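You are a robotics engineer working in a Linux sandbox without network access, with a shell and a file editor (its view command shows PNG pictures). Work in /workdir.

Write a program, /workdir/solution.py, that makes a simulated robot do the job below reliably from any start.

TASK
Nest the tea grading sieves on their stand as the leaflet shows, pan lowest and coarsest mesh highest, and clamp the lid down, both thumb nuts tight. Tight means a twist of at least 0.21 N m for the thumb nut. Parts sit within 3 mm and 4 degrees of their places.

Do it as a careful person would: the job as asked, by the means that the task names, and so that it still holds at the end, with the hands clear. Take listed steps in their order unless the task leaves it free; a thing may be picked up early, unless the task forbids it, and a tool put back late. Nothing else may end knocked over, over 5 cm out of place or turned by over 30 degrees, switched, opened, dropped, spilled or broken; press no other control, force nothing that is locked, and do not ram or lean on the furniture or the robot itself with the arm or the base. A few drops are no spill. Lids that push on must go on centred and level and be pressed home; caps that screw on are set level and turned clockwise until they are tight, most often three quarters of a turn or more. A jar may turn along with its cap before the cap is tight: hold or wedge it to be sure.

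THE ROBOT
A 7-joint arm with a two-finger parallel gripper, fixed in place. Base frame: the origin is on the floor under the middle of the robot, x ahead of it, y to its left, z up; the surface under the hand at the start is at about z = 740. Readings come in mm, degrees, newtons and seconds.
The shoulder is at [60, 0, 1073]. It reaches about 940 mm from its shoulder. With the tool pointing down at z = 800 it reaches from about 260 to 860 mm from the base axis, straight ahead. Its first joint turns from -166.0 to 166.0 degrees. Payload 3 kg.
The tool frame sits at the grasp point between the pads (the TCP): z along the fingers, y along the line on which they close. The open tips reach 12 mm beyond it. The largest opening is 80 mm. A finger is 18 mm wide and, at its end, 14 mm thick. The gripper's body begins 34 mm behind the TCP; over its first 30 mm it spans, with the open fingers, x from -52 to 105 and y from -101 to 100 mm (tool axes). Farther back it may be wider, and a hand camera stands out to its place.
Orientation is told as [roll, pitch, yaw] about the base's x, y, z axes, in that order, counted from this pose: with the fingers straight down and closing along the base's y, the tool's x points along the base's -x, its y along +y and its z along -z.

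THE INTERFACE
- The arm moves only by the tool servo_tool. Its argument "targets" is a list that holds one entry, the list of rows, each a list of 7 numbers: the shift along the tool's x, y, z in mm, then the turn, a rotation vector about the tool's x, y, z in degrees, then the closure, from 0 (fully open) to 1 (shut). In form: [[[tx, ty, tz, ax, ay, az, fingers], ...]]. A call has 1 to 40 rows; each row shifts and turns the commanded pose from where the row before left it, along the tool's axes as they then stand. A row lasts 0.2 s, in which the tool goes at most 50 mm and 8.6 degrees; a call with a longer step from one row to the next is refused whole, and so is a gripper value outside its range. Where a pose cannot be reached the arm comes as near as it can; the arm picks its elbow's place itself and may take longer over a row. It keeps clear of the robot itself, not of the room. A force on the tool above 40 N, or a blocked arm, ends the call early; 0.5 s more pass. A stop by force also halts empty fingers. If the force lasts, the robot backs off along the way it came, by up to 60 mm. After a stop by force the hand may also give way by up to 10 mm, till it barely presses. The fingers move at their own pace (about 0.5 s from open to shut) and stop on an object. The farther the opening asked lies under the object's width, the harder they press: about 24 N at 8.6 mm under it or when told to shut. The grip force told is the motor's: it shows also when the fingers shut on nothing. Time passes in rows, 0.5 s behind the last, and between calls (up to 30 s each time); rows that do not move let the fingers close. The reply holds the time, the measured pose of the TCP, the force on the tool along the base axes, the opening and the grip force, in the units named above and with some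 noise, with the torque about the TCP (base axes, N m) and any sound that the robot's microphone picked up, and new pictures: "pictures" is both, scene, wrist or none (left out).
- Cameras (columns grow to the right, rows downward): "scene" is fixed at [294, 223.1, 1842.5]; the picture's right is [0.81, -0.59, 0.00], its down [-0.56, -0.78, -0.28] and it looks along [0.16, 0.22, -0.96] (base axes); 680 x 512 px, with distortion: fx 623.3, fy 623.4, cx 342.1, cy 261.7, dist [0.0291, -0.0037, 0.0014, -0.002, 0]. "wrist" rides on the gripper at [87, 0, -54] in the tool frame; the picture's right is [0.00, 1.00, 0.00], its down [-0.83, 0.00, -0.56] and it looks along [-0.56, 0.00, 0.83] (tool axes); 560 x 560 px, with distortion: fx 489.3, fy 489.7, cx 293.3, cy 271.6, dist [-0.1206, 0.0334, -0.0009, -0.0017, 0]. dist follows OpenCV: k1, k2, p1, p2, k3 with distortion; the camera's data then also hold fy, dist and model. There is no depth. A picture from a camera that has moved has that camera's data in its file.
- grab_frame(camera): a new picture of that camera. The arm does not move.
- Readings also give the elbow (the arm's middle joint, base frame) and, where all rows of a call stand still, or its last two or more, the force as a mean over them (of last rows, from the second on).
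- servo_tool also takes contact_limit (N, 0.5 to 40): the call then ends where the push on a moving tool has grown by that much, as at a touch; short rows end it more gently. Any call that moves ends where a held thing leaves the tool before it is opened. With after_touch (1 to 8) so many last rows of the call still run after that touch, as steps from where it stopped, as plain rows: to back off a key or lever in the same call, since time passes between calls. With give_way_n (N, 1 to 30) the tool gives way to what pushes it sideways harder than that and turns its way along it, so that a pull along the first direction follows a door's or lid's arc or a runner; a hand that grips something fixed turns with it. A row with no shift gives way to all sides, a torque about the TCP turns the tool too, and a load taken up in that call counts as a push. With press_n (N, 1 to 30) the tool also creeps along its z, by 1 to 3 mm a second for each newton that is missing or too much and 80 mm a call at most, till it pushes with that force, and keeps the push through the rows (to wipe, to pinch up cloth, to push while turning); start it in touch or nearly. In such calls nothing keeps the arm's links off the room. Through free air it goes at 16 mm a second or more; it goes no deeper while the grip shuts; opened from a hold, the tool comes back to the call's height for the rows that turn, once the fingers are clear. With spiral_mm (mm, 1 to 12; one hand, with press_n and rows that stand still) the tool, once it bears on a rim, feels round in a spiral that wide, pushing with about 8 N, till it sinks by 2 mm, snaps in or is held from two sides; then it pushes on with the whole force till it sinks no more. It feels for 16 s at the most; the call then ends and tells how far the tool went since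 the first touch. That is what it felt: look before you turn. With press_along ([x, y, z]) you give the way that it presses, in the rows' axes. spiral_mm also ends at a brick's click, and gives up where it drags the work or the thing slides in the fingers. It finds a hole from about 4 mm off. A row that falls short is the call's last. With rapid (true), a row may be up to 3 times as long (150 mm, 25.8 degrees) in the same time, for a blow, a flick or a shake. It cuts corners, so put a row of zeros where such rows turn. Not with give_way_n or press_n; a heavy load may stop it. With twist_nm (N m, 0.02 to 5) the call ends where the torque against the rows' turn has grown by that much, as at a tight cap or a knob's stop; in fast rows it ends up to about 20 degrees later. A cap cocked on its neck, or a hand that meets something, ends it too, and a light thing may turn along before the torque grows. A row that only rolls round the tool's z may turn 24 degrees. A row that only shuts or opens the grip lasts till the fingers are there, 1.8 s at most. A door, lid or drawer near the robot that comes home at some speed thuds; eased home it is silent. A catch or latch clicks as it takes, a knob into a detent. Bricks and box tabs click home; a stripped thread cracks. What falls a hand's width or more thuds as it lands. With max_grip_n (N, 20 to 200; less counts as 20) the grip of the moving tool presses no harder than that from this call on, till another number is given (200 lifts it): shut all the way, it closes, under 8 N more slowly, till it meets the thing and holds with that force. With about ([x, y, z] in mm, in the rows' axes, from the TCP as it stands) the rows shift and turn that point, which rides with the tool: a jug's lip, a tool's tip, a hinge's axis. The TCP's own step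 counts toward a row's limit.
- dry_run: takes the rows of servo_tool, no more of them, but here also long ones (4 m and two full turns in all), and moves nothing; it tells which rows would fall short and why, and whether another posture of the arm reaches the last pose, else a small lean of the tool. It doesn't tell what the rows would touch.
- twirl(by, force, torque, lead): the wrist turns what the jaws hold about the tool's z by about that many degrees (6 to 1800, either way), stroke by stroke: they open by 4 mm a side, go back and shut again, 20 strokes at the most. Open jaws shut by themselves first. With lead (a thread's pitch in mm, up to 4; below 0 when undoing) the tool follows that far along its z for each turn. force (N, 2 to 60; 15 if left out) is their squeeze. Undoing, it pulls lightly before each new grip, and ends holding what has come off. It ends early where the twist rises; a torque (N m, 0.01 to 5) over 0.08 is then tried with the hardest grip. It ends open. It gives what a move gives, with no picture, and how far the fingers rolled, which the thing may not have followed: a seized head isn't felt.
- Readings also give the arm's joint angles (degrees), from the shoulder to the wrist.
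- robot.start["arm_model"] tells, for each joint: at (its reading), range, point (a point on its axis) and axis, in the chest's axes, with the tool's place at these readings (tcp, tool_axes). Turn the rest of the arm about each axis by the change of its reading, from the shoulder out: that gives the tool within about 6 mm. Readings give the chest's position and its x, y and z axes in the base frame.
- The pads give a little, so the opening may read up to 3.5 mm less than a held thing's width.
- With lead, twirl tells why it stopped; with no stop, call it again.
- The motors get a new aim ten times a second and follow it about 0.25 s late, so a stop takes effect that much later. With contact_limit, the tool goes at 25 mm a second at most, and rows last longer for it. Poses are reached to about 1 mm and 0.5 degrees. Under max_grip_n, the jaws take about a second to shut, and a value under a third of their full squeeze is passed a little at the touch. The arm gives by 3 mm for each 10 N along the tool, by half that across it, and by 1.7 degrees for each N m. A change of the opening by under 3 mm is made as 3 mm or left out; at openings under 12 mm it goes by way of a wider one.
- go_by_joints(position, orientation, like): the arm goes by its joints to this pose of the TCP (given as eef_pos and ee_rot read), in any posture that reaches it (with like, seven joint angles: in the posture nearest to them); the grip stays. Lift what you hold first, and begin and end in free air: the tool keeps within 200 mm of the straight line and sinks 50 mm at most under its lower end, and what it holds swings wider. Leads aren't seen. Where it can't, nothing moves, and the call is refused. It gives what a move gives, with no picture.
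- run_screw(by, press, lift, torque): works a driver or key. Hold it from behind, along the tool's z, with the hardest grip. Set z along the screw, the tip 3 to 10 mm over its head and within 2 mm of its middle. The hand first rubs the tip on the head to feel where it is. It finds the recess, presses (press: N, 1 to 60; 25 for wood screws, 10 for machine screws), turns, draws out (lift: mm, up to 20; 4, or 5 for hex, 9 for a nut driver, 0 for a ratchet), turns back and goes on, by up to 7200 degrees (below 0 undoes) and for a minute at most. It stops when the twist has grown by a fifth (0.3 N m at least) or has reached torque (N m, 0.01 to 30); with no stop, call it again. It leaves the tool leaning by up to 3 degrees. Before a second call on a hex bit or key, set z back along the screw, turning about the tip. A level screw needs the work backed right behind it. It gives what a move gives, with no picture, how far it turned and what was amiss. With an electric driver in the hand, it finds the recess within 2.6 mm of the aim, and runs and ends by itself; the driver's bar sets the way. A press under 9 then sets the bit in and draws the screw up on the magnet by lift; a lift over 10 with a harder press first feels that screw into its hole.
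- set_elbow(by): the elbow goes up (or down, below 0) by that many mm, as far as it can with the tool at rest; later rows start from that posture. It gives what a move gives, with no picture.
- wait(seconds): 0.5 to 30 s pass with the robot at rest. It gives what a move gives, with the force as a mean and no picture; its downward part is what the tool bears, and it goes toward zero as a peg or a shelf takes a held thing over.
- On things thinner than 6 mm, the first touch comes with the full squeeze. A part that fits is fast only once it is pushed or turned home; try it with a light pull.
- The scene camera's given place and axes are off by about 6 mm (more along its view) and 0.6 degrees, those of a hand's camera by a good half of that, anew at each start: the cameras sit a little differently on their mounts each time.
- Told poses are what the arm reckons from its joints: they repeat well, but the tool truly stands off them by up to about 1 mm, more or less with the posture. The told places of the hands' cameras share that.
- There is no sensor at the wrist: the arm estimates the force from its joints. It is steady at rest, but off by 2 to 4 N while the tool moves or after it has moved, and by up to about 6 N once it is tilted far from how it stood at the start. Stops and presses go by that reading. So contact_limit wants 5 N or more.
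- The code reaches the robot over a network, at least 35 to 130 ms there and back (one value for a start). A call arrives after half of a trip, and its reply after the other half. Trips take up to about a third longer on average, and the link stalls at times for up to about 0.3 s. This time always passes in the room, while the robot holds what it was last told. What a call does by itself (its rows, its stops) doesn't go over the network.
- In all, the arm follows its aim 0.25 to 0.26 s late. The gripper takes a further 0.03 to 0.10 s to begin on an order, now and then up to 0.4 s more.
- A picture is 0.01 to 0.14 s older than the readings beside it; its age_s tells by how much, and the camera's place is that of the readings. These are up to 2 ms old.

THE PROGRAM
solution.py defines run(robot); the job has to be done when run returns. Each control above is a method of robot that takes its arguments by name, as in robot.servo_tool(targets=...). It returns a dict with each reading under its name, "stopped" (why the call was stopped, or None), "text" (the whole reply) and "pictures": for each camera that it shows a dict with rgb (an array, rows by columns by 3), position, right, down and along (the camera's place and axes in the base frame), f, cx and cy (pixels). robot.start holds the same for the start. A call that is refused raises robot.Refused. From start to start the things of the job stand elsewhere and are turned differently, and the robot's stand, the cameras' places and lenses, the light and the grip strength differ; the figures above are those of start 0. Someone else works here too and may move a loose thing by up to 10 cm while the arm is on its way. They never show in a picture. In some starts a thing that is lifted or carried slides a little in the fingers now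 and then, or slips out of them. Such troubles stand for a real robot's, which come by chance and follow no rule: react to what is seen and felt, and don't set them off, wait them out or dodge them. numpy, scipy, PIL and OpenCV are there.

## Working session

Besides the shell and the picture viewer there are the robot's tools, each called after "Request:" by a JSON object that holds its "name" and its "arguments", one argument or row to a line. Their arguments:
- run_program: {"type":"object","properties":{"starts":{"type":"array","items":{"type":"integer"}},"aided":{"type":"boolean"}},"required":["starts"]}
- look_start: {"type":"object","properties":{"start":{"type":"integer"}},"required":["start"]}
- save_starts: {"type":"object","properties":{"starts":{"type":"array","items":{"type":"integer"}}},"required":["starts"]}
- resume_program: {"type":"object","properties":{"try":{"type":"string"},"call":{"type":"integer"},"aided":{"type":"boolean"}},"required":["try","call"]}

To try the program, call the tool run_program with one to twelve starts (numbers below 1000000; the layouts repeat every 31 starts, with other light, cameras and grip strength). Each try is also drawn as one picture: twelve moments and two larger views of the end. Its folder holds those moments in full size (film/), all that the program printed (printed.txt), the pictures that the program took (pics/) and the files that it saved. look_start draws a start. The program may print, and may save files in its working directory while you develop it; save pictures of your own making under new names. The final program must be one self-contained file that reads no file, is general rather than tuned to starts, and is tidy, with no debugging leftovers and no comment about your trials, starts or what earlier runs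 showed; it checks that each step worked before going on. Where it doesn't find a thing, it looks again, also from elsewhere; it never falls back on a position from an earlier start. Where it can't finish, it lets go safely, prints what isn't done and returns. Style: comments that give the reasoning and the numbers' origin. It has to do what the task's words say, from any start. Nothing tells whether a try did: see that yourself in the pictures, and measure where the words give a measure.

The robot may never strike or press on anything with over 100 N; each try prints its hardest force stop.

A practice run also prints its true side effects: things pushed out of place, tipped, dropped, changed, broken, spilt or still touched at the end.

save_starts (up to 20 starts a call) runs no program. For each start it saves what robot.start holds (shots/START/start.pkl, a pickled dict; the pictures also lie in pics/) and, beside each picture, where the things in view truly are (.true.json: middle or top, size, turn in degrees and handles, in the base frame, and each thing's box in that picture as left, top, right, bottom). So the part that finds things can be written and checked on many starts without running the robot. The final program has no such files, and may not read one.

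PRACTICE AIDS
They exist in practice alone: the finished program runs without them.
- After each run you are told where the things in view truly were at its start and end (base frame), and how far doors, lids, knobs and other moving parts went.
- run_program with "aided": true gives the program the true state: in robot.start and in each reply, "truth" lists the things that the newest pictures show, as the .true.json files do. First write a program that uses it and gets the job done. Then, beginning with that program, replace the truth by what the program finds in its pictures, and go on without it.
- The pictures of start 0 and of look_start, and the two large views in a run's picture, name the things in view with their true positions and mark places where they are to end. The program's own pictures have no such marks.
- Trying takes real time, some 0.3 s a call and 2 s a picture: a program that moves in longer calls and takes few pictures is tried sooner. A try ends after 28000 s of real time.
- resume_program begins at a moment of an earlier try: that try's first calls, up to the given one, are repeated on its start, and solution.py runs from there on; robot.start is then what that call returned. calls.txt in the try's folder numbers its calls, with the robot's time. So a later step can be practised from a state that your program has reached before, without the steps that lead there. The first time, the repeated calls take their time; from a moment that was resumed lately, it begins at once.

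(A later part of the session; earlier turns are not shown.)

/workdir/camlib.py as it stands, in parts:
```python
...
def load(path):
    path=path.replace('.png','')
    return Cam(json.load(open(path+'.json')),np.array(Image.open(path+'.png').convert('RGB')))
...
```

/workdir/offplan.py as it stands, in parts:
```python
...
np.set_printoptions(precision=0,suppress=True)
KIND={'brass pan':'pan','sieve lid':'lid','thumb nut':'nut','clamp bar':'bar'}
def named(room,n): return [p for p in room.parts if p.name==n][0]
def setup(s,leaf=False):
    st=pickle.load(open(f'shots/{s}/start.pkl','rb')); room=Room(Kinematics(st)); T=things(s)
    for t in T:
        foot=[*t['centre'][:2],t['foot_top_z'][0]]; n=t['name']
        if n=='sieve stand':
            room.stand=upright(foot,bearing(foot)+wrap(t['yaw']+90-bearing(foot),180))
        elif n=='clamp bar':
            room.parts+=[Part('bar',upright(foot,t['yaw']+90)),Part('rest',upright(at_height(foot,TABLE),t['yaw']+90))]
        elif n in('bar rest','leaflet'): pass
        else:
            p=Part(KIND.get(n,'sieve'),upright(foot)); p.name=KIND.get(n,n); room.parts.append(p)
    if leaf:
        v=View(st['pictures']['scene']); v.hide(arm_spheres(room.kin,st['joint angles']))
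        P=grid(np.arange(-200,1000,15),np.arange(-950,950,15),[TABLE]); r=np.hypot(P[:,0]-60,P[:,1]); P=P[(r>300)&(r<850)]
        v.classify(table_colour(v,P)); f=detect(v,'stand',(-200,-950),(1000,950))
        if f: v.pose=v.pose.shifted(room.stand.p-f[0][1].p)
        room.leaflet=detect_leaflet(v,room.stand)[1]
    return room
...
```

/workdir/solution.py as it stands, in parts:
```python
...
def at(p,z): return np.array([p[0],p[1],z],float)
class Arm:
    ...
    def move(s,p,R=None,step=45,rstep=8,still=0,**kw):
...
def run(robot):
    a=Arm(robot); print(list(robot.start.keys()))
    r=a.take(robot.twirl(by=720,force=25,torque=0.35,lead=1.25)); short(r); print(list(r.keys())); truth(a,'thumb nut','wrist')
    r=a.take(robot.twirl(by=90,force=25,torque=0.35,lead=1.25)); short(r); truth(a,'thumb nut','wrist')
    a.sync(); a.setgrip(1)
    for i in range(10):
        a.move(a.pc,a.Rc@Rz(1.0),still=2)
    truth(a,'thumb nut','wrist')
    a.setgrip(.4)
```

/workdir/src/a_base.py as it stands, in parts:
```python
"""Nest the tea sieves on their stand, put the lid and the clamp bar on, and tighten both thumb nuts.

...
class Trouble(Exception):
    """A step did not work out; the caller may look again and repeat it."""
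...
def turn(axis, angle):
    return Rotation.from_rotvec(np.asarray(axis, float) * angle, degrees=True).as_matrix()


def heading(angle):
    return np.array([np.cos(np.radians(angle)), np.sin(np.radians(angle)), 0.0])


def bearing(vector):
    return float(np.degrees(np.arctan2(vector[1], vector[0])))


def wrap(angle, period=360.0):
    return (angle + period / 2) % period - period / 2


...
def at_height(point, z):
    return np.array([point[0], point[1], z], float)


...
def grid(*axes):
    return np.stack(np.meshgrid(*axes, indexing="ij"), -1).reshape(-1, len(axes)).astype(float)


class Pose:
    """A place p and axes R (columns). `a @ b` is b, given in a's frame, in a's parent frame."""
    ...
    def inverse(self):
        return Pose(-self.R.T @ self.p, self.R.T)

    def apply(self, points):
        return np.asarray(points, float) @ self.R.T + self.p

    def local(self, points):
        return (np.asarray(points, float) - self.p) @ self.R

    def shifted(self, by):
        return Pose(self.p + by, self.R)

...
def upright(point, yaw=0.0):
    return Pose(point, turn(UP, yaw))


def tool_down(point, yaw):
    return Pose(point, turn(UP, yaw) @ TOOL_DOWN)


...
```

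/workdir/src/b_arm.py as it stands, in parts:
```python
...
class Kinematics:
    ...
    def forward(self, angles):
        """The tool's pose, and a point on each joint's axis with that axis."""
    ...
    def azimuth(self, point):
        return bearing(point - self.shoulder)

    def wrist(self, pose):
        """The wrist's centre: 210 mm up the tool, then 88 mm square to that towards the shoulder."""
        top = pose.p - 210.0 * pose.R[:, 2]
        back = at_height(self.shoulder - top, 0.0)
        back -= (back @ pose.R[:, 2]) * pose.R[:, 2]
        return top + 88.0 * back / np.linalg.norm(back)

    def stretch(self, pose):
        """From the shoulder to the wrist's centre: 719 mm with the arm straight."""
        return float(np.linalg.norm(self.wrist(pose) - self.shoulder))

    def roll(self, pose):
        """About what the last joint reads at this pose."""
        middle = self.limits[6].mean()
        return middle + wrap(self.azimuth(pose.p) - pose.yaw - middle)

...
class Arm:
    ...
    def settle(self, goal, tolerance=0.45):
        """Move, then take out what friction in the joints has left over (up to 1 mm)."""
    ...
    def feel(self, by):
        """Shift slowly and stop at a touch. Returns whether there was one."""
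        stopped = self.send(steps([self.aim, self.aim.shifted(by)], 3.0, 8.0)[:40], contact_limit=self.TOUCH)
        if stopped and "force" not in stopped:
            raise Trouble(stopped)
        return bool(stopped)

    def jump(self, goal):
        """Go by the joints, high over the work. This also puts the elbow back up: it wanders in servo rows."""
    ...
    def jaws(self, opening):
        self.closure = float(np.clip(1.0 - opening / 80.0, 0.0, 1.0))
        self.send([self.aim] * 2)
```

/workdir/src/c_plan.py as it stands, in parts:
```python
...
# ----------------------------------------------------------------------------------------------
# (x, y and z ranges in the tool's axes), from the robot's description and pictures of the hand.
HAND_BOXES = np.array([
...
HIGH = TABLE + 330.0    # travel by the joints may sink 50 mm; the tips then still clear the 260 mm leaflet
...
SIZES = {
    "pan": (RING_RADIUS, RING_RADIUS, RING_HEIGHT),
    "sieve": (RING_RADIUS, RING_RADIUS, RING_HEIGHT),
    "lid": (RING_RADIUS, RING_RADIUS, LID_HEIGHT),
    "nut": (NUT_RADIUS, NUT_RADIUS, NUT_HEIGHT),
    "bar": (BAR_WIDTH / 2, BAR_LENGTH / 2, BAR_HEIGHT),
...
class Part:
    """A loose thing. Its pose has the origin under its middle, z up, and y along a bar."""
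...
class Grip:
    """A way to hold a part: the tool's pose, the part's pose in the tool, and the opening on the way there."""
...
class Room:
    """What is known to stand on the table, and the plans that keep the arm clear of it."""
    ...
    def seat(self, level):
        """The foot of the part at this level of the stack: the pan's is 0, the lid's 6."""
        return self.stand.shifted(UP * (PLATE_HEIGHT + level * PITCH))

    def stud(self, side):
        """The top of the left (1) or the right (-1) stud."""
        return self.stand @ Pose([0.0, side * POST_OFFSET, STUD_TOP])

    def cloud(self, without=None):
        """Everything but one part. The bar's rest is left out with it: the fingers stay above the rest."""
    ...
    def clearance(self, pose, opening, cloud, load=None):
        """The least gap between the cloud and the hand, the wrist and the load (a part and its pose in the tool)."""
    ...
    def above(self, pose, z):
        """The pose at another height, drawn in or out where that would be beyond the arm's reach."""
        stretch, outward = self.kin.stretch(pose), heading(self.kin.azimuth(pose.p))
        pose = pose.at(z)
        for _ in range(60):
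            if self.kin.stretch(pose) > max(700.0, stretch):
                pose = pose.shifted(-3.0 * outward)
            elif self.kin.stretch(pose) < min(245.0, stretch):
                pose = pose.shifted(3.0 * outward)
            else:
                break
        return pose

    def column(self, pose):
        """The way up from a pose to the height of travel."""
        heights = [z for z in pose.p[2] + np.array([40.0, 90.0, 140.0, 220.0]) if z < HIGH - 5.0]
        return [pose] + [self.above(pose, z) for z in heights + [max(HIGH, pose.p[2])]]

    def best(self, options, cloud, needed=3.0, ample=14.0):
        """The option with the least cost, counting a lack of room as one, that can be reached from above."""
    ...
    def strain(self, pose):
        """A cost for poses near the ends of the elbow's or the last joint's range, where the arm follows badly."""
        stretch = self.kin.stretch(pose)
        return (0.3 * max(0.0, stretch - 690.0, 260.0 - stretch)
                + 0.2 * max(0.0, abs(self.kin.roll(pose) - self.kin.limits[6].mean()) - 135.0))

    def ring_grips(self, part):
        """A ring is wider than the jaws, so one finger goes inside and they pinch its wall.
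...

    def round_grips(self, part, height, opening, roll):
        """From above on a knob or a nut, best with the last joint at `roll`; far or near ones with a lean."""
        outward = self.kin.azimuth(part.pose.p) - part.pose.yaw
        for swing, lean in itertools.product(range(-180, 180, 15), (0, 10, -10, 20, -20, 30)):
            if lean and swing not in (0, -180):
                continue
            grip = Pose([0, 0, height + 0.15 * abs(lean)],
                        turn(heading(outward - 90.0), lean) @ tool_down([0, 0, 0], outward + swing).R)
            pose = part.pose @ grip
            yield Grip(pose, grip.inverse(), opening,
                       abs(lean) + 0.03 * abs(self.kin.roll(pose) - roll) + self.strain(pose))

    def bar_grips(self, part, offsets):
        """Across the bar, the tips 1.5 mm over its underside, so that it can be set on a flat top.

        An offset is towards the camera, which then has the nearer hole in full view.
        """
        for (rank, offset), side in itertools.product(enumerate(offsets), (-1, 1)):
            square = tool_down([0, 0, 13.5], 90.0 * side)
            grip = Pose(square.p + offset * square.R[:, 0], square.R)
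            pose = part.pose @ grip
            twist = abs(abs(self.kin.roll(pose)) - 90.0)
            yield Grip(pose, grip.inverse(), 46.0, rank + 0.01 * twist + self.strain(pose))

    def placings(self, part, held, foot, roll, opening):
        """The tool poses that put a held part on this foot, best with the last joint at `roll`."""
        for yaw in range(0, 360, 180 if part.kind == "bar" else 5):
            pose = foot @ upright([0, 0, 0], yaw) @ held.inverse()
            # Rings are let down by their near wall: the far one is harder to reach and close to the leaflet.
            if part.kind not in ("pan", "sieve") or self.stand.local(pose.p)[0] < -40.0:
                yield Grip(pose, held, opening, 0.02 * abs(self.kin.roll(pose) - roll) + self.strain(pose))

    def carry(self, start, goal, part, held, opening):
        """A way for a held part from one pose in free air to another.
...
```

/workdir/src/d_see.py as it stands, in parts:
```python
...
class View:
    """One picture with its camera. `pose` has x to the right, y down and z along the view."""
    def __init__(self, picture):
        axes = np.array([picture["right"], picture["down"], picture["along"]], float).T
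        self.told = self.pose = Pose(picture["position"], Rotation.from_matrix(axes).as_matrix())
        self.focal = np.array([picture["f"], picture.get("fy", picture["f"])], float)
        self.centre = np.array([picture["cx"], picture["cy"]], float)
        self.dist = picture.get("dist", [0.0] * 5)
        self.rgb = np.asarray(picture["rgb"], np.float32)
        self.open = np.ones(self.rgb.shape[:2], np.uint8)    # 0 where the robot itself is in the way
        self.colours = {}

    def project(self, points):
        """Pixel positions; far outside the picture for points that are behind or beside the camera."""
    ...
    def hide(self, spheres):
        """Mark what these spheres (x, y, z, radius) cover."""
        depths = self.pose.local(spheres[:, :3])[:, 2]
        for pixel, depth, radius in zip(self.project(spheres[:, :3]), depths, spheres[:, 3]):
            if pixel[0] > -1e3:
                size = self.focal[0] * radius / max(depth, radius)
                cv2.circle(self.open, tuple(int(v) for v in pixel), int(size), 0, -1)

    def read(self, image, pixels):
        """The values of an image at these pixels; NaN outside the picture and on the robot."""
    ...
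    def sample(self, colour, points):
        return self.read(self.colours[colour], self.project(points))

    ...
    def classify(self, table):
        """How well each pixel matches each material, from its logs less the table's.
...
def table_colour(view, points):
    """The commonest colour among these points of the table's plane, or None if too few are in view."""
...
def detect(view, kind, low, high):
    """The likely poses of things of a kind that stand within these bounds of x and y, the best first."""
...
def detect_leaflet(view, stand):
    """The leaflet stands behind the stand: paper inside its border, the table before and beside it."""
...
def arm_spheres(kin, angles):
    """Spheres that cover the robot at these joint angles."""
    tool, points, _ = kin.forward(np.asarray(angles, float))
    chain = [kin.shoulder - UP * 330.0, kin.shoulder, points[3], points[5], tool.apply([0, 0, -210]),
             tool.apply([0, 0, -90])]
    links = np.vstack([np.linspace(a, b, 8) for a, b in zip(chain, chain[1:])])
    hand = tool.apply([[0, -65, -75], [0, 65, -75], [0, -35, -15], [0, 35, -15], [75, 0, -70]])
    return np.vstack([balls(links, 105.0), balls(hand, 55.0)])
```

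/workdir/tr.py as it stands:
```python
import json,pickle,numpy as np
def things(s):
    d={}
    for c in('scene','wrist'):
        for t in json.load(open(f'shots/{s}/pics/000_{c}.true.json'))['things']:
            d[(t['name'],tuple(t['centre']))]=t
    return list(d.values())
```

View /workdir/v/s.png

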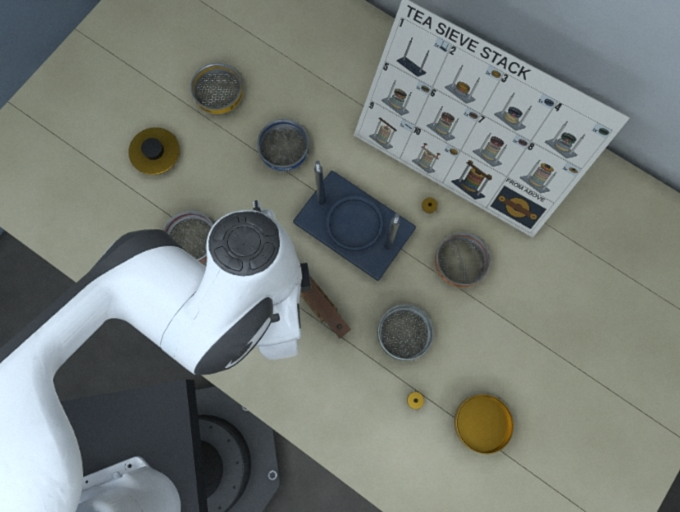

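```bash
cd /workdir && python3 - <<'E'
p='src/c_plan.py'; s=open(p).read()
a=s.index('    def round_grips'); b=s.index('    def bar_grips')
s=s[:a]+'''    def round_grips(self, part, height, opening, roll):
        """From above on a knob or a nut, best with the last joint at `roll`.

        A lean is about the line on which the jaws close, so the part stays upright on the table as they shut.
        """
        outward = self.kin.azimuth(part.pose.p) - part.pose.yaw
        for swing, lean in itertools.product(range(-180, 180, 15), (0, 10, -10, 20, -20, 30, -30)):
            square = tool_down([0, 0, height + 0.12 * abs(lean)], outward + swing)
            grip = Pose(square.p, square.R @ turn([0, 1, 0], lean))
            pose = part.pose @ grip
            yield Grip(pose, grip.inverse(), opening,
                       (8.0 + 0.5 * abs(lean)) * bool(lean) + 0.03 * abs(self.kin.roll(pose) - roll)
                       + self.strain(pose))

'''+s[b:]
open(p,'w').write(s)
E
python3 offplan.py 17 8 9 13 6 16
```

```text
17: bar 44 | pan t0 c45 q90>85 c26 | blu t0 c56 q90>88 c17 | gre t0 c51 q90>86 c17 | yel t0 c56 q90>86 c17 | ora t0 c15 q16>70 c17 | red t0 c58 q90>86 c17 | lid t0 c60 q-45>-43 c20 | nut NONE | nut t0 c50 q-45>-45 c27 2s
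8: bar 37 | pan t0 c36 q90>88 c24 | blu t0 c16 q-101>-100 c17 | gre t0 c40 q90>87 c17 | yel t0 c30 q90>86 c17 | ora t16 c15 q-153>-103 c16 | red t0 c57 q90>86 c17 | lid t0 c60 q-45>-47 c20 | nut t0 c50 q-45>-47 c27 | nut t10 c36 q-15>-16 c27 2s
9: bar 22 | pan t0 c30 q90>85 c19 | blu t0 c12 q90>86 c17 | gre t0 c58 q90>88 c17 | yel t11 c40 q90>89 c19 | ora t0 c27 q-90>-87 c16 | red t0 c36 q90>89 c17 | lid t0 c60 q-45>-46 c20 | nut t0 c50 q-45>-45 c27 | nut t0 c35 q-45>-46 c27 2s
13: bar 39 | pan t0 c25 q90>86 c26 | blu t0 c14 q79>80 c17 | gre t0 c48 q90>85 c17 | yel t0 c58 q90>88 c17 | ora t0 c16 q-24>71 c15 | red t0 c27 q90>86 c17 | lid t0 c60 q-45>-43 c20 | nut t0 c46 q-45>-45 c27 | nut t10 c36 q-30>-28 c27 2s
6: bar 14 | pan t0 c45 q90>86 c26 | blu t0 c27 q90>87 c17 | gre t11 c22 q73>-67 c16 | yel t16 c30 q90>88 c19 | ora t0 c37 q-90>-91 c17 | red t0 c58 q90>87 c17 | lid t0 c60 q-45>-44 c20 | nut t0 c50 q-45>-44 c27 | nut t0 c50 q-45>-47 c27 2s
16: bar 6 | pan t16 c17 q-101>-101 c26 | blu t0 c34 q90>85 c17 | gre t0 c22 q90>84 c17 | yel t16 c30 q90>85 c18 | ora t0 c58 q90>84 c17 | red t0 c58 q90>86 c17 | lid t0 c60 q-45>-45 c20 | nut t0 c50 q-45>-45 c27 | nut t0 c50 q-45>-47 c27 2s
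```

```bash
cd /workdir && cat > dbg1.py <<'E'
from offplan import *
room=setup(17,True)
for n in STACK: named(room,n).pose=room.seat(STACK.index(n))
room.parts.remove(named(room,'bar'))
part=[p for p in room.parts if p.kind=='nut'][0]; cloud=room.cloud(part)
res=[(room.clearance(g.pose,52,cloud),g) for g in room.round_grips(part,16,52,-45) if room.kin.stretch(g.pose)<730]
res.sort(key=lambda e:-e[0])
for c,g in res[:12]: print(round(c,1),round(g.pose.tilt),round(wrap(g.pose.yaw-room.stand.yaw)),round(room.kin.stretch(g.pose)),room.stand.local(room.kin.wrist(g.pose)),room.kin.inverse(g.pose), room.stand.local(room.kin.forward(room.kin.inverse(g.pose))[1][5]) if room.kin.inverse(g.pose) is not None else None)
E
python3 dbg1.py; ls runs/007_start1/pics | head -40; cat runs/007_start1/printed.txt | head -30
```

```text
-12.4 10 52 724 [ 56. -63. 232.] None None
-12.4 10 -128 724 [ 56. -63. 232.] None None
-13.6 10 -113 716 [ 47. -59. 229.] [ 39.  78.   0.  38. -10.  67. 111.] [ 47. -66. 227.]
-13.6 10 67 716 [ 47. -59. 229.] [ 39.  78.   0.  38. -10.  67. -69.] [ 46. -66. 227.]
-16.1 30 -98 716 [  20. -185.  207.] [31. 80.  0. 37. 32. 71. 71.] [  27. -168.  213.]
-16.1 30 82 716 [  20. -185.  207.] [  31.   80.    0.   37.   32.   71. -109.] [  27. -168.  213.]
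-19.1 20 -113 728 [ 61. -28. 225.] None None
-19.1 20 67 728 [ 61. -28. 225.] None None
-21.0 10 -98 707 [ 38. -57. 225.] [ 39.  73.   0.  48. -12.  60.  98.] [ 37. -66. 223.]
-21.0 10 82 707 [ 38. -57. 225.] [ 39.  73.   0.  48. -12.  60. -82.] [ 37. -66. 223.]
-22.5 20 -83 728 [  43. -157.  225.] None None
-22.5 20 97 728 [  43. -157.  225.] None None
000_scene.json
000_scene.png
000_wrist.json
000_wrist.png
002_scene.json
002_scene.png
003_scene.json
003_scene.png
005_scene.json
005_scene.png
006_scene.json
006_scene.png
010_scene.json
010_scene.png
011_scene.json
011_scene.png
move t 1.6 [ 499.8   89.3 1249.8] err [-0.2 -0.7 -0.2] [ 0.  -0.1  0.1] None F [-0.9, -2.4, -1.0] M [0.1, 0.02, -0.05] w 80.0 0.1
move t 7.0 [ 760.7   89.6 1349.4] err [ 0.7 -0.4 -0.6] [ 0.1 -0.  -0.2] None F [0.34, 0.28, -0.19] M [0.05, 0.17, 0.16] w 80.0 0.1
[-97.6, -57.3, 79.4, 98.4, 134.9, 20.6, -78.0] [174.1, 245.1, 1256.9]
move t 10.4 [ 760.5   89.8 1349.4] err [ 0.5 -0.2 -0.6] [ 0.2 -0.   0. ] None F [-0.96, -1.29, -1.73] M [-0.13, -0.07, 0.4] w 80.0 0.2
[-97.1, -33.9, 92.2, 91.7, 146.9, 6.8, -23.1] [164.1, 167.1, 1334.1]
move t 13.4 [ 759.8   89.4 1349.4] err [-0.2 -0.6 -0.6] [-0.1  0.1  0. ] None F [-0.3, -0.5, -1.5] M [-0.09, -0.11, 0.2] w 80.0 0.0
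move t 16.8 [ 760.9   90.1 1349.9] err [ 0.9  0.1 -0.1] [ 0.1  0.2 -0.1] None F [-0.28, -0.71, -1.73] M [-0.1, -0.22, 0.32] w 80.0 0.1
[-104.7, -82.6, 66.7, 103.2, 136.7, 37.4, -144.0] [212.0, 280.0, 1146.1]
move t 19.6 [ 760.8   90.2 1350.4] err [0.8 0.2 0.4] [11.5  0.3 -0.4] None F [-0.2, -1.2, -1.8] M [-0.01, 0.03, 0.31] w 80.0 0.1
[-112.7, -98.7, 56.9, 105.6, 141.4, 47.8, -208.6] [247.0, 267.8, 1070.0]
move t 22.6 [ 761.1   90.8 1349.9] err [ 1.1  0.8 -0.1] [11.5  0.1 -0.1] None F [0.3, -0.4, -0.9] M [0.06, -0.1, 0.39] w 80.0 0.0
move t 25.6 [ 760.9   90.1 1350.7] err [0.9 0.1 0.7] [11.7  0.2 -0.4] None F [-0.7, 0.9, -0.3] M [-0.04, -0.02, 0.12] w 80.0 0.0
move t 28.0 [ 621.5   51.2 1546.9] err [  1.5 -38.8  -3.1] [11.6  0.3 -0.3] None F [-1.32, 0.58, -2.26] M [0.01, -0.21, 0.24] w 23.7 0.1
[-7.3, -6.4, 18.6, 72.0, 154.1, -27.1, -142.9] [106.1, 20.9, 1395.9]
move t 31.5 [ 622.3   50.7 1547.3] err [  2.3 -39.3  -2.7] [11.5  0.2 -0.2] None F [-1.09, -1.89, -1.55] M [-0.05, -0.26, 0.39] w 23.7 0.1
[69.8, -10.6, -41.8, 77.5, 118.1, -32.7, -208.8] [112.1, -16.8, 1394.9]
```

```bash
cd /workdir && cat > TODO.txt <<'E'
- layout 17: nut behind right post, no grip with conservative wrist model
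- check colour<->mesh order in all layouts
E
python3 - <<'E'
p='src/c_plan.py'; s=open(p).read()
s=s.replace('max(700.0, stretch):','np.clip(stretch, 700.0, 710.0):').replace('min(245.0, stretch):','np.clip(stretch, 227.0, 245.0):').replace('for _ in range(60):\n            if self.kin.stretch','for _ in range(120):\n            if self.kin.stretch')
open(p,'w').write(s)
E
cat > src/g_job.py <<'E'

# ----------------------------------------------------------------------------------------------
# The job
# ----------------------------------------------------------------------------------------------
# What the opening reads with each kind in the jaws; the pads give by up to 3.5 mm.
HELD_WIDTH = {"pan": (1.0, 7.0), "sieve": (1.0, 7.0), "lid": (37.0, 45.0), "bar": (24.0, 31.0), "nut": (27.0, 34.0)}
MIDDLE_ROLL = -45.0     # the middle of the last joint's range


class Job:
    def __init__(self, robot):
        self.robot = robot
        self.arm = Arm(robot)
        self.room = Room(self.arm.kin)
        self.eyes = Eyes(robot, self.arm, self.room)

    # ---- getting about -----------------------------------------------------------------------
    def rise(self):
        if self.arm.aim.p[2] < HIGH - 3.0:
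            self.arm.move(*self.room.column(self.arm.aim)[1:])

    def travel(self, goal):
        self.rise()
        self.arm.jump(goal)

    def rolled(self, point, roll):
        """The upright tool at this point with the last joint at this angle."""
        return tool_down(point, self.arm.kin.azimuth(np.asarray(point, float)) - roll)

    def look_at(self, point, roll, height=HIGH):
        """Bring a point into the middle of the hand's picture; the camera looks past the tool's axis."""
        pose = self.rolled(point, roll)
        self.travel(self.room.above(pose.shifted(pose.R[:, 0] * 0.25 * (height - point[2])), height))
        return self.eyes.look()

    # ---- finding things ----------------------------------------------------------------------
    def overview(self):
        """A picture of the scene camera, with the arm turned to where it hides the least of the work."""
        kin, view = self.arm.kin, View(self.robot.start["pictures"]["scene"])
        along = view.pose.R[:, 2]
        middle = view.pose.p + along * (TABLE - view.pose.p[2]) / along[2]
        middle = middle if self.room.stand is None else self.room.stand.p
        work = REACHABLE[np.linalg.norm(REACHABLE - middle, axis=1) < 520.0]

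        def hidden(pose):
            view.open[:] = 1
            view.hide(arm_spheres(kin, kin.inverse(pose)))
            away = abs(kin.azimuth(pose.p) - kin.azimuth(self.arm.pose.p))
            return np.isnan(view.read(view.open, view.project(work))).mean() + 1e-4 * away

        sides = np.clip(kin.azimuth(middle) + np.array([-100, -80, -60, 60, 80, 100]), -135, 135)
        self.travel(min((self.rolled(at_height(kin.shoulder + 380.0 * heading(side), HIGH + 60.0), 0.0)
                         for side in sides), key=hidden))
        return self.eyes.look("scene")

    def survey(self):
        scene = self.overview()
        self.eyes.find_stand(scene)
        views = []
        centre = at_height(self.room.stand.p, HIGH + 20.0)
        for roll, back in ((90, 110), (90, 0), (0, 0), (-90, 0), (-180, 0), (0, 130)):
            pose = self.rolled(centre, roll)
            self.travel(pose.shifted(pose.R[:, 0] * back))
            views.append(self.eyes.look())
        self.eyes.calibrate(views)
        self.eyes.take_stock(scene)

    def find(self, name):
        for _ in range(3):
            part = self.eyes.guess(name)
            if part is not None:
                self.look_at(part.pose.p, 90.0)
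                if self.eyes.locate(part):
                    return part
            self.eyes.take_stock(self.overview())
        raise Trouble(f"the {name} was not found")

    # ---- handling ----------------------------------------------------------------------------
    def grips(self, part, offsets=(42, 36, 48, 30)):
        if part.kind == "bar":
            return self.room.bar_grips(part, offsets)
        if part.kind == "lid":
            return self.room.round_grips(part, LID_HEIGHT - 2.0, 62.0, MIDDLE_ROLL)
        if part.kind == "nut":
            return self.room.round_grips(part, NUT_HEIGHT - 1.0, 52.0, MIDDLE_ROLL)
        return self.room.ring_grips(part)

    def pick(self, part, **choices):
        """Take a part that has just been found. Returns its pose in the hand."""
        arm, room = self.arm, self.room
        grip = room.best(self.grips(part, **choices), room.cloud(part))
        if grip is None:
            raise Trouble(f"there is no room to grip the {part.name}")
        planned = part.pose
        way = room.column(grip.pose)
        self.travel(way[-1])
        arm.jaws(grip.opening)
        # It may be moved while the hand is on its way, so it is looked at again from 140 and from 40 mm.
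        for leg in (way[:2:-1], way[2:0:-1]):
            change = part.pose @ planned.inverse()
            arm.move(*[change @ pose for pose in leg])
            self.eyes.look()
            if not self.eyes.locate(part) or gap(part.pose.p, planned.p) > 7.0:
                raise Trouble(f"the {part.name} has moved")
        goal = part.pose @ planned.inverse() @ grip.pose
        arm.move(goal.shifted(UP * 30.0))
        arm.settle(goal.shifted(UP * 24.0))
        if arm.feel(-UP * 24.0) and arm.pose.p[2] > goal.p[2] + 3.0:
            raise Trouble(f"the fingers met something beside the {part.name}")
        arm.jaws(0.0)
        least, most = HELD_WIDTH[part.kind]
        if not least < arm.width < most:
            arm.jaws(grip.opening)
            raise Trouble(f"the {part.name} is not in the jaws")
        held = grip.held.shifted([0.0, 0.0, arm.pose.p[2] - goal.p[2]])
        self.load = (part, grip.opening)
        arm.move(room.above(goal, goal.p[2] + 44.0), speed=60.0)
        return self.eyes.in_hand(part, held)

    def put(self, part, held, foot, drop, roll=None):
        """Bring a held part `drop` over its place and let it down by touch. Returns how high it still stands."""
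        arm, room = self.arm, self.room
        roll = arm.kin.roll(arm.aim) if roll is None else roll
        hover = room.best(room.placings(part, held, foot.shifted(UP * drop), roll, self.load[1]), room.cloud(part))
        if hover is None:
            raise Trouble(f"there is no room to put the {part.name} down")
        arm.move(*room.carry(arm.aim, hover.pose, part, held, arm.width)[1:])
        place = upright(foot.p, (hover.pose @ held).yaw)
        held = self.eyes.in_hand(part, held)
        goal = place @ held.inverse()
        arm.settle(goal.shifted(UP * drop))
        arm.feel(-UP * (drop + 4.0))
        part.pose = arm.pose @ held
        return arm.pose.p[2] - goal.p[2]

    def ease_in(self, part):
        """A part that stands on a rim or a stud feels its way in. Returns how far it sank."""
        before = self.arm.pose
        self.arm.send([self.arm.aim] * 5, press_n=8, spiral_mm=4, press_along=(-self.arm.aim.R[2]).tolist())
        part.pose = self.arm.pose @ before.inverse() @ part.pose
        return before.p[2] - self.arm.pose.p[2]

    def release(self):
        self.arm.jaws(self.load[1])
        self.load = None

    def set_aside(self, part, held):
        """Put a held part on a bare spot of the table, well away from the stand."""
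        foot = self.eyes.bare_spot(part, self.arm.aim @ held)
        self.put(part, held, foot, 12.0)
        self.release()

    # ---- the steps ---------------------------------------------------------------------------
    def clear_bar(self):
        """The bar lies so near the stand that the hand could not get at it beside the finished stack."""
        bar = self.find("bar")
        if gap(bar.pose.p, self.room.stand.p) < 250.0:
            self.set_aside(bar, self.pick(bar, offsets=(0, 15, -15, 30, -30, 50, -50, 70, -70)))

    def stack(self, level):
        part = self.find(STACK[level])
        if self.put(part, self.pick(part), self.room.seat(level), SKIRT + 6.0) > 3.0:
            self.ease_in(part)
        self.release()
        self.arm.move(self.arm.aim.shifted(UP * 130.0))
        self.eyes.look()
        if not self.eyes.seated(part, self.room.seat(level)):
            raise Trouble(f"the {part.name} is not seated")
        part.placed = True

    def fit_bar(self):
        bar = self.find("bar")
        seat = self.room.stand.shifted(UP * POST_SHOULDER)
        if self.put(bar, self.pick(bar), seat, STUD_TOP - POST_SHOULDER + 6.0) > 3.0:
            self.ease_in(bar)
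        self.release()
        self.arm.move(self.arm.aim.shifted(UP * 130.0))
        self.eyes.look()
        if not self.eyes.seated(bar, seat):
            raise Trouble("the bar is not seated")
        bar.placed = True

    def fit_nut(self, side):
        nut = self.find("nut")
        held = self.pick(nut)
        if held.tilt > 6.0:
            self.set_aside(nut, held)
            nut = self.find("nut")
            held = self.pick(nut)
        if self.put(nut, held, self.room.stud(side).shifted(-UP * 14.0), 22.0, MIDDLE_ROLL) > 6.0:
            self.ease_in(nut)
        self.release()
        self.arm.move(self.arm.aim.shifted(UP * 70.0))
        self.eyes.look()
        nut.placed = True

    def persist(self, step, *arguments):
        for _ in range(5):
            try:
                return step(*arguments)
            except Trouble as trouble:
                print(f"{trouble}; trying again")
                self.eyes.look()
                if self.load:
                    self.release()
                self.rise()
                self.eyes.look()
        raise Trouble("giving up")

    def do(self):
        self.load = None
        self.survey()
        self.persist(self.clear_bar)
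        for level in range(len(STACK)):
            self.persist(self.stack, level)
        self.persist(self.fit_bar)
        for side in (-1, 1):
            self.persist(self.fit_nut, side)
        self.rise()
E
cat >> src/d_see.py <<'E'


REACHABLE = grid(np.arange(-200, 1000, 15), np.arange(-950, 950, 15), [TABLE])
REACHABLE = REACHABLE[np.abs(np.hypot(REACHABLE[:, 0] - 60.0, REACHABLE[:, 1]) - 575.0) < 275.0]
E
cat > dev_stub.py <<'E'
import json,sys,traceback
np.set_printoptions(precision=1,suppress=True,linewidth=200)
KIND={'brass pan':'pan','sieve lid':'lid','thumb nut':'nut','clamp bar':'bar'}
LOG=[]
class Eyes:
    def __init__(s,robot,arm,room): s.robot,s.arm,s.room=robot,arm,room; s.known={}; s.note(robot.start['truth'])
    def note(s,truth):
        for t in truth:
            if t['name']!='thumb nut':
                o=s.known.get(t['name'])
                if o and gap(o['centre'],t['centre'])>4 and not (getattr(JOB,'load',None)): print('      MOVED',t['name'],o['centre'],t['centre'],'tcp',s.arm.pose.p)
                s.known[t['name']]=t
    def look(s,camera='wrist'):
        r=s.robot.grab_frame(camera=camera); s.arm.read(r); s.truth=r['truth']; s.note(s.truth)
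        fr=[f.name for f in traceback.extract_stack()][:-1]; tag='/'.join(fr[fr.index('do')+1:])
        LOG.append(dict(tag=tag,camera=camera,time=r['time'],p=s.arm.pose.p.tolist(),R=s.arm.pose.R.tolist(),truth=s.truth,q=r['joint angles'],width=r['width'],part=CUR[0],campos=list(r['pictures'][camera]['position'])))
        json.dump(LOG,open('log.json','w'))
        v=View(r['pictures'][camera])
        if camera=='scene': v.hide(arm_spheres(s.arm.kin,r['joint angles'])); v.classify(table_colour(v,REACHABLE))
        return v
    def find_stand(s,scene):
        p=detect(scene,'stand',(-200,-950),(1000,950))[0][1]; s.room.stand=upright(p.p,bearing(p.p)+wrap(p.yaw-bearing(p.p),180))
    def calibrate(s,views):
        t=s.known['sieve stand']; foot=at_height(t['centre'],TABLE); s.shift=foot-s.room.stand.p
        s.room.stand=upright(foot,bearing(foot)+wrap(t['yaw']+90-bearing(foot),180))
    def pose(s,t): return upright([*t['centre'][:2],t['foot_top_z'][0]],t['yaw']+90 if t['name']=='clamp bar' else 0)
    def take_stock(s,scene):
        scene.pose=scene.pose.shifted(s.shift); s.scene=scene; s.room.leaflet=detect_leaflet(scene,s.room.stand)[1]
        truth=s.robot.grab_frame(camera='scene')['truth'] if not hasattr(s,'st') else s.truth; s.st=1
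        truth=[t for t in truth if t['name']=='thumb nut']+[t for t in s.known.values()]
        keep=[p for p in s.room.parts if p.placed or p.kind=='rest']; new=[]
        for t in truth:
            n=t['name']
            if n in KIND or n.endswith('sieve'):
                p=Part(KIND.get(n,'sieve'),s.pose(t)); p.name=KIND.get(n,n)
                if not any(k.name==p.name and np.linalg.norm(k.pose.p-p.pose.p)<30 for k in keep): new.append(p)
                if p.kind=='bar' and not s.room.parts: new.append(Part('rest',p.pose.at(TABLE)))
        s.room.parts=keep+new
    def guess(s,name):
        l=[p for p in s.room.parts if p.name==name and not p.placed]; CUR[0]=name
        return l[0] if l else None
    def near(s,part,p):
        l=[t for t in s.truth if KIND.get(t['name'],t['name'])==part.name]
        return min(l,key=lambda t:np.linalg.norm(np.array(t['centre'])-p)) if l else None
    def locate(s,part):
        t=s.near(part,part.pose.p)
        if t is None: print('   not in view',part.name); return False
        new=s.pose(t)
        if part.kind=='bar': new=upright(new.p,part.pose.yaw+wrap(new.yaw-part.pose.yaw,180))
        if gap(new.p,part.pose.p)>3 or t['tilt']: print('   locate',part.name,new.p-part.pose.p,'tilt',t['tilt'],'tcp-part',s.arm.pose.p-part.pose.p)
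        part.pose=new; return True
    def in_hand(s,part,held):
        s.look(); t=s.near(part,s.arm.pose.p)
        if t is None: print('   in hand: not in truth',part.name); return held
        mid=s.arm.pose.local(t['centre'])-held.apply([0,0,SIZES[part.kind][2]/2])
        print('   in hand',part.name,'off',mid,'tilt',t['tilt'],'tool tilt',round(s.arm.pose.tilt,1),'yaw',round(wrap(t['yaw']-s.arm.pose.yaw),1),'w',s.arm.width,'q',s.arm.reply['joint angles'],'t',s.arm.reply['time'])
        if np.linalg.norm(mid)>25: raise Trouble('lost')
        return held.shifted(mid) if np.linalg.norm(mid)>1.8 else held
    def seated(s,part,foot):
        t=s.near(part,foot.p)
        if t is None: print('   seated: not in truth'); return False
        d=s.pose(t).p-foot.p; print('   seated',part.name,d,'tilt',t['tilt']); part.pose=s.pose(t)
        return np.linalg.norm(d)<3 and t['tilt']<2
    def bare_spot(s,part,now):
        room=s.room; x,y,_=SIZES[part.kind]; best=None
        area=grid(np.linspace(-x-45,x+45,9),np.linspace(-y-40,y+40,19),[0])
        for p in REACHABLE[::3]:
            if not 380<gap(p,room.kin.shoulder)<680 or gap(p,room.stand.p)<220 or room.stand.local(p)[0]>40: continue
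            for turnby in range(-90,90,30):
                pose=upright(p,now.yaw+turnby); cost=gap(p,now.p)+0.5*abs(turnby)+3*max(0,290-gap(p,room.stand.p))
                if best and cost>=best[0]: continue
                if np.nan_to_num(s.scene.sample('table',pose.apply(area))).mean()>0.985: best=(cost,pose)
        print('   spot',room.stand.local(best[1].p),best[0]); return best[1]
CUR=['']; JOB=None
def traced(cls,name):
    f=getattr(cls,name)
    def g(self,*a,**k):
        r=f(self,*a,**k); print('  ',name,[x for x in a if isinstance(x,(int,float,str))],'->',r if isinstance(r,(int,float,str,bool,type(None))) else '', 't',JOB.arm.reply['time']); return r
    setattr(cls,name,g)
for n in ('put','ease_in','stack','fit_nut','fit_bar','clear_bar'): traced(Job,n)
_send=Arm.send
def send(self,poses,**o):
    st=_send(self,poses,**o)
    if st and 'as much as was asked' not in st or 'press_n' in o: print('   STOP',self.reply['text'].replace('\n',' | '))
    return st
Arm.send=send
def run(robot):
    global JOB
    JOB=Job(robot); JOB.do()
E
cat > build.py <<'E'
import sys,glob
src=''.join(open(f).read() for f in sorted(glob.glob('src/*.py')))
for f in sys.argv[1:]: src+='\n\n'+open(f).read()
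compile(src,'solution.py','exec'); open('solution.py','w').write(src); print(len(src.splitlines()),'lines')
E
python3 build.py dev_stub.py
```

```text
1068 lines
```

Request:
{"name": "run_program", "arguments": {
  "starts": [40],
  "aided": true
}}

```text
start 40: the program crashed; ended at 3 s after 3 calls; force stops 0; side effects: none; picture: runs/011_start40/film.png
truly, at the start (base frame, mm): sieve stand middle [659.0, 113.0, 849.0], turned -90.0 degrees; brass pan middle [701.0, -235.0, 756.0], turned -90.0 degrees; blue sieve middle [698.0, 290.0, 756.0], turned -90.0 degrees; green sieve middle [497.0, -97.0, 756.0], turned -64.0 degrees; yellow sieve middle [788.0, 448.0, 756.0], turned -136.0 degrees; orange sieve middle [699.0, -81.0, 756.0], turned -85.0 degrees; red sieve middle [572.0, 315.0, 756.0], turned -94.0 degrees; sieve lid middle [436.0, 393.0, 753.0], turned 176.0 degrees; clamp bar middle [528.0, 103.0, 758.0], turned -101.0 degrees; thumb nut middle [575.0, -258.0, 748.0], turned 31.0 degrees; thumb nut middle [769.0, -352.0, 748.0], turned -101.0 degrees; bar rest middle [528.0, 103.0, 746.0], turned -101.0 degrees
truly, at the end (base frame, mm): sieve stand middle [659.0, 113.0, 849.0], turned -90.0 degrees; brass pan middle [701.0, -235.0, 756.0], turned -90.0 degrees; blue sieve middle [698.0, 290.0, 756.0], turned -90.0 degrees; green sieve middle [497.0, -97.0, 756.0], turned -64.0 degrees; yellow sieve middle [788.0, 448.0, 756.0], turned -136.0 degrees; orange sieve middle [699.0, -81.0, 756.0], turned -85.0 degrees; red sieve middle [572.0, 315.0, 756.0], turned -94.0 degrees; sieve lid middle [436.0, 393.0, 753.0], turned 176.0 degrees; clamp bar middle [528.0, 103.0, 758.0], turned -101.0 degrees; thumb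 nut middle [575.0, -258.0, 748.0], turned 31.0 degrees; thumb nut middle [769.0, -352.0, 748.0], turned -101.0 degrees
Traceback (most recent call last):
  File "solution.py", line 1068, in run
    JOB=Job(robot); JOB.do()
                    ~~~~~~^^
  File "solution.py", line 970, in do
    self.survey()
    ~~~~~~~~~~~^^
  File "solution.py", line 815, in survey
    scene = self.overview()
  File "solution.py", line 812, in overview
    return self.eyes.look("scene")
           ~~~~~~~~~~~~~~^^^^^^^^^
  File "solution.py", line 993, in look
    r=s.robot.grab_frame(camera=camera); s.arm.read(r); s.truth=r['truth']; s.note(s.truth)
                                         ~~~~~~~~~~^^^
  File "solution.py", line 221, in read
    self.pose = Pose(reply["eef_pos"],
                     ~~~~~^^^^^^^^^^^
KeyError: 'eef_pos'
```

```bash
cd /workdir && sed -i "s/r=s.robot.grab_frame(camera=camera); s.arm.read(r); s.truth=r\['truth'\]; s.note(s.truth)/g=s.robot.grab_frame(camera=camera); s.truth=g['truth']; s.note(s.truth); r=dict(s.arm.reply); r['pictures']=g['pictures']/" dev_stub.py && python3 build.py dev_stub.py; wc -l src/*
```

```text
1068 lines
  136 src/a_base.py
  151 src/b_arm.py
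  271 src/c_plan.py
  200 src/d_see.py
  219 src/g_job.py
  977 total
```

Request:
{"name": "run_program", "arguments": {
  "starts": [40],
  "aided": true
}}

```text
start 40: the program ran to its end; ended at 391 s after 278 calls; force stops 0; side effects: none; picture: runs/012_start40/film.png
truly, at the start (base frame, mm): sieve stand middle [659.0, 113.0, 849.0], turned -90.0 degrees; brass pan middle [701.0, -235.0, 756.0], turned -90.0 degrees; blue sieve middle [698.0, 290.0, 756.0], turned -90.0 degrees; green sieve middle [497.0, -97.0, 756.0], turned -64.0 degrees; yellow sieve middle [788.0, 448.0, 756.0], turned -136.0 degrees; orange sieve middle [699.0, -81.0, 756.0], turned -85.0 degrees; red sieve middle [572.0, 315.0, 756.0], turned -94.0 degrees; sieve lid middle [436.0, 393.0, 753.0], turned 176.0 degrees; clamp bar middle [528.0, 103.0, 758.0], turned -101.0 degrees; thumb nut middle [575.0, -258.0, 748.0], turned 31.0 degrees; thumb nut middle [769.0, -352.0, 748.0], turned -101.0 degrees; bar rest middle [528.0, 103.0, 746.0], turned -101.0 degrees
truly, at the end (base frame, mm): sieve stand middle [659.0, 113.0, 849.0], turned -90.0 degrees; brass pan middle [659.0, 114.0, 772.0], turned -54.0 degrees; blue sieve middle [659.0, 114.0, 796.0], turned -99.0 degrees; green sieve middle [659.0, 114.0, 820.0], turned -39.0 degrees; yellow sieve middle [659.0, 113.0, 844.0], turned -155.0 degrees; orange sieve middle [658.0, 113.0, 868.0], turned -69.0 degrees; red sieve middle [659.0, 113.0, 892.0], turned -113.0 degrees; sieve lid middle [659.0, 114.0, 913.0], turned 141.0 degrees; clamp bar middle [658.0, 114.0, 933.0], turned -90.0 degrees; thumb nut middle [659.0, 33.0, 954.0], turned 68.0 degrees; thumb nut middle [659.0, 193.0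, 954.0], turned -48.0 degrees; bar rest middle [528.0, 103.0, 746.0], turned -101.0 degrees; leaflet middle [870.0, -37.0, 873.0], turned -90.0 degrees
ff [ 0.1 -0.3  1.4] tilt 11 tool tilt 10.9 yaw -76.6 w 3.2 q [31.8, 61.5, -0.2, 63.9, 0.3, 43.7, 89.9] t 163.0
   in hand yellow sieve off [ 0.9 -0.5  1.9] tilt 0 tool tilt 0.1 yaw -76.9 w 3.2 q [20.3, 20.0, -9.6, 125.4, 5.7, 35.1, 84.7] t 170.3
   put [14.0] -> -0.6127807101731833 t 175.3
   seated yellow sieve [0. 0. 0.] tilt 0
   stack [3] -> None t 178.2
   in hand orange sieve off [-1.1  0.6  0.2] tilt 1 tool tilt 0.1 yaw -167.5 w 3.2 q [-7.6, 31.4, 0.3, 117.3, -0.1, 31.4, -89.7] t 197.7
   in hand orange sieve off [-1.   0.7  0.1] tilt 0 tool tilt 0.2 yaw -166.9 w 3.2 q [2.2, 17.2, 8.7, 125.5, -3.9, 37.5, -84.2] t 204.4
   put [14.0] -> 0.10000000000002274 t 207.1
   seated orange sieve [0. 1. 0.] tilt 0
   stack [4] -> None t 209.8
   in hand red sieve off [ 0.6 -0.6  0.3] tilt 1 tool tilt 0.1 yaw -34.5 w 3.8 q [32.8, 26.3, -1.1, 126.6, 1.0, 27.0, 89.4] t 228.8
   in hand red sieve off [ 0.4 -0.4  0.5] tilt 1 tool tilt 0.1 yaw -34.7 w 3.8 q [21.1, 14.6, -10.6, 125.0, 4.1, 40.8, 86.1] t 234.5
   put [14.0] -> 0.0 t 239.4
   seated red sieve [ 0. -1.  0.] tilt 0
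   stack [5] -> None t 242.3
   in hand lid off [-0.  -0.5  0.3] tilt 0 tool tilt 0.1 yaw 84.9 w 40.6 q [37.0, 25.8, 8.5, 127.8, -8.4, 27.0, -38.8] t 261.2
   in hand lid off [-0.5  0.  -0.3] tilt 0 tool tilt 0.1 yaw 84.7 w 40.6 q [16.0, 19.4, -5.7, 113.0, 2.6, 47.9, -47.4] t 268.3
   put [14.0] -> 0.0 t 273.3
   seated lid [0. 0. 0.] tilt 0
   stack [6] -> None t 276.2
   in hand bar off [-0.6 -0.3  0.2] tilt 0 tool tilt 0.1 yaw 180.0 w 27.2 q [25.5, 10.2, 0.5, 160.3, -1.4, 9.5, -51.7] t 297.6
   in hand bar off [-0.9  0.2  1.3] tilt 2 tool tilt 0.1 yaw -180.0 w 27.2 q [5.7, 15.0, 1.2, 113.1, -0.5, 51.9, -82.8] t 303.8
   put [37.0] -> -0.20000000000004547 t 310.5
   seated bar [0. 1. 0.] tilt 0
   fit_bar [] -> None t 313.4
   in hand nut off [ 0.8 -0.1  0.2] tilt 0 tool tilt 0.3 yaw 12.8 w 30.4 q [-25.9, 30.5, -0.6, 120.8, 0.9, 29.0, -45.5] t 334.7
   in hand nut off [ 0.6 -0.4  0.1] tilt 0 tool tilt 0.2 yaw 13.5 w 30.4 q [-7.0, 14.5, 10.8, 113.5, -3.5, 52.2, -42.9] t 342.0
   put [22.0, -45.0] -> 0.20000000000004547 t 347.4
   fit_nut [-1] -> None t 349.9
   in hand nut off [-0.6 -0.4  0.6] tilt 0 tool tilt 0.1 yaw -118.8 w 30.1 q [-26.5, 68.7, 0.2, 48.8, 0.0, 62.5, -45.2] t 370.5
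   in hand nut off [-0.6 -0.1 -0. ] tilt 0 tool tilt 0.1 yaw -118.7 w 30.1 q [2.8, 19.7, 16.6, 106.5, -6.9, 54.8, -41.3] t 382.6
   put [22.0, -45.0] -> 0.39999999999997726 t 387.4
   fit_nut [1] -> None t 389.8
```

```bash
cd /workdir; head -c 2500 runs/012_start40/printed.txt; ls runs/012_start40 runs/012_start40/pics | head -30; du -sh runs/012_start40; df -h . | tail -1; python3 -c "
from PIL import Image
im=Image.open('runs/012_start40/film.png'); print(im.size); im.thumbnail((1300,1300)); im.save('v/s.png')"
```

```text
   in hand bar off [ 0.4 -0.2 -0.6] tilt 0 tool tilt 0.1 yaw -180.0 w 27.2 q [13.2, 18.4, -0.7, 140.9, 0.3, 20.7, -66.7] t 41.3
   spot [-259.   92.    0.] 209.10687959991452
   in hand bar off [ 0.1 -0.2 -0.8] tilt 0 tool tilt 0.1 yaw -179.9 w 27.2 q [28.7, 19.4, 1.3, 154.0, -5.0, 6.6, -43.9] t 45.0
   put [12.0] -> -0.20000000000004547 t 47.7
   clear_bar [] -> None t 48.8
   in hand pan off [ 0.9  0.4 -0.1] tilt 1 tool tilt 0.0 yaw 21.1 w 3.5 q [-19.2, 36.2, -0.9, 108.2, 0.9, 35.5, 89.3] t 69.7
   in hand pan off [ 0.7 -0.5  1. ] tilt 1 tool tilt 0.1 yaw 21.2 w 3.5 q [1.7, 29.7, 7.8, 124.1, -8.4, 26.5, 91.3] t 76.2
   put [14.0] -> 0.20000000000004547 t 81.4
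   seated pan [0. 1. 0.] tilt 0
   stack [0] -> None t 84.2
   in hand blue sieve off [ 0.1 -0.4  0.2] tilt 1 tool tilt 0.4 yaw -23.5 w 3.2 q [24.8, 38.8, -0.3, 103.4, 0.2, 38.2, 89.9] t 103.4
   in hand blue sieve off [0.6 0.2 0.2] tilt 1 tool tilt 0.1 yaw -24.4 w 3.2 q [15.9, 26.1, -5.3, 125.0, 4.9, 29.0, 82.4] t 109.5
   put [14.0] -> -0.5 t 113.2
   seated blue sieve [0. 1. 0.] tilt 0
   stack [1] -> None t 116.1
   in hand green sieve off [-0.2 -0.3 -0.1] tilt 1 tool tilt 0.1 yaw 38.5 w 3.5 q [-12.7, 10.4, 0.1, 156.1, -0.6, 13.5, 90.5] t 134.9
   in hand green sieve off [ 0.3 -0.7 -0.3] tilt 1 tool tilt 0.1 yaw 37.7 w 3.5 q [1.2, 23.1, 9.0, 125.4, -6.5, 31.9, 92.7] t 140.0
   put [14.0] -> -0.6999999999999318 t 142.8
   seated green sieve [0. 0. 0.] tilt 0
   stack [2] -> None t 145.7
   in hand yellow sieve off [ 0.1 -0.3  1.4] tilt 11 tool tilt 10.9 yaw -76.6 w 3.2 q [31.8, 61.5, -0.2, 63.9, 0.3, 43.7, 89.9] t 163.0
   in hand yellow sieve off [ 0.9 -0.5  1.9] tilt 0 tool tilt 0.1 yaw -76.9 w 3.2 q [20.3, 20.0, -9.6, 125.4, 5.7, 35.1, 84.7] t 170.3
   put [14.0] -> -0.6127807101731833 t 175.3
   seated yellow sieve [0. 0. 0.] tilt 0
   stack [3] -> None t 178.2
   in hand orange sieve off [-1.1  0.6  0.2] tilt 1 tool tilt 0.1 yaw -167.5 w 3.2 q [-7.6, 31.4, 0.3, 117.3, -0.1, 31.4, -89.7] t 197.7
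   in hand orange sieve off [-1.   0.7  0.1] tilt 0 tool tilt 0.2 yaw -166.9 w 3.2 q [2.2, 17.2, 8.7, 125.5, -3.9, 37.5, -84.2] t 204.4
   put [14.0] -> 0.10000000000002274 t 207.1
   seated orange sieve [0. 1. 0.] tilt 0
   stack [4] -> None t 209.8
   in hand red sieve off [ 0.6 -0.6  0.3] tilt 1 tool tilt 0.1 yaw -34.5 w 3.8 q [32.8, 26.3, -1.1, 126.6, 1.0, 27.0, 89.4] t 228.8
   in hand red sieve off [ 0.4 -0.4  0.5] tilt 1 tool tilt 0.1 yaw -34.7 w 3.8 q [21.1, 14.6, -10.6, 125.0, 4.1, 40.8, 86.1runs/012_start40:
calls.txt
film
film.png
log.json
pics
printed.txt
solution.py

runs/012_start40/pics:
000_scene.json
000_scene.png
000_wrist.json
000_wrist.png
003_scene.json
003_scene.png
005_wrist.json
005_wrist.png
007_wrist.json
007_wrist.png
010_wrist.json
010_wrist.png
012_wrist.json
012_wrist.png
015_wrist.json
015_wrist.png
018_wrist.json
018_wrist.png
019_scene.json
019_scene.png
35M	runs/012_start40
/dev/vda        252G  1.7G   80G   2% /
(1280, 1000)
```

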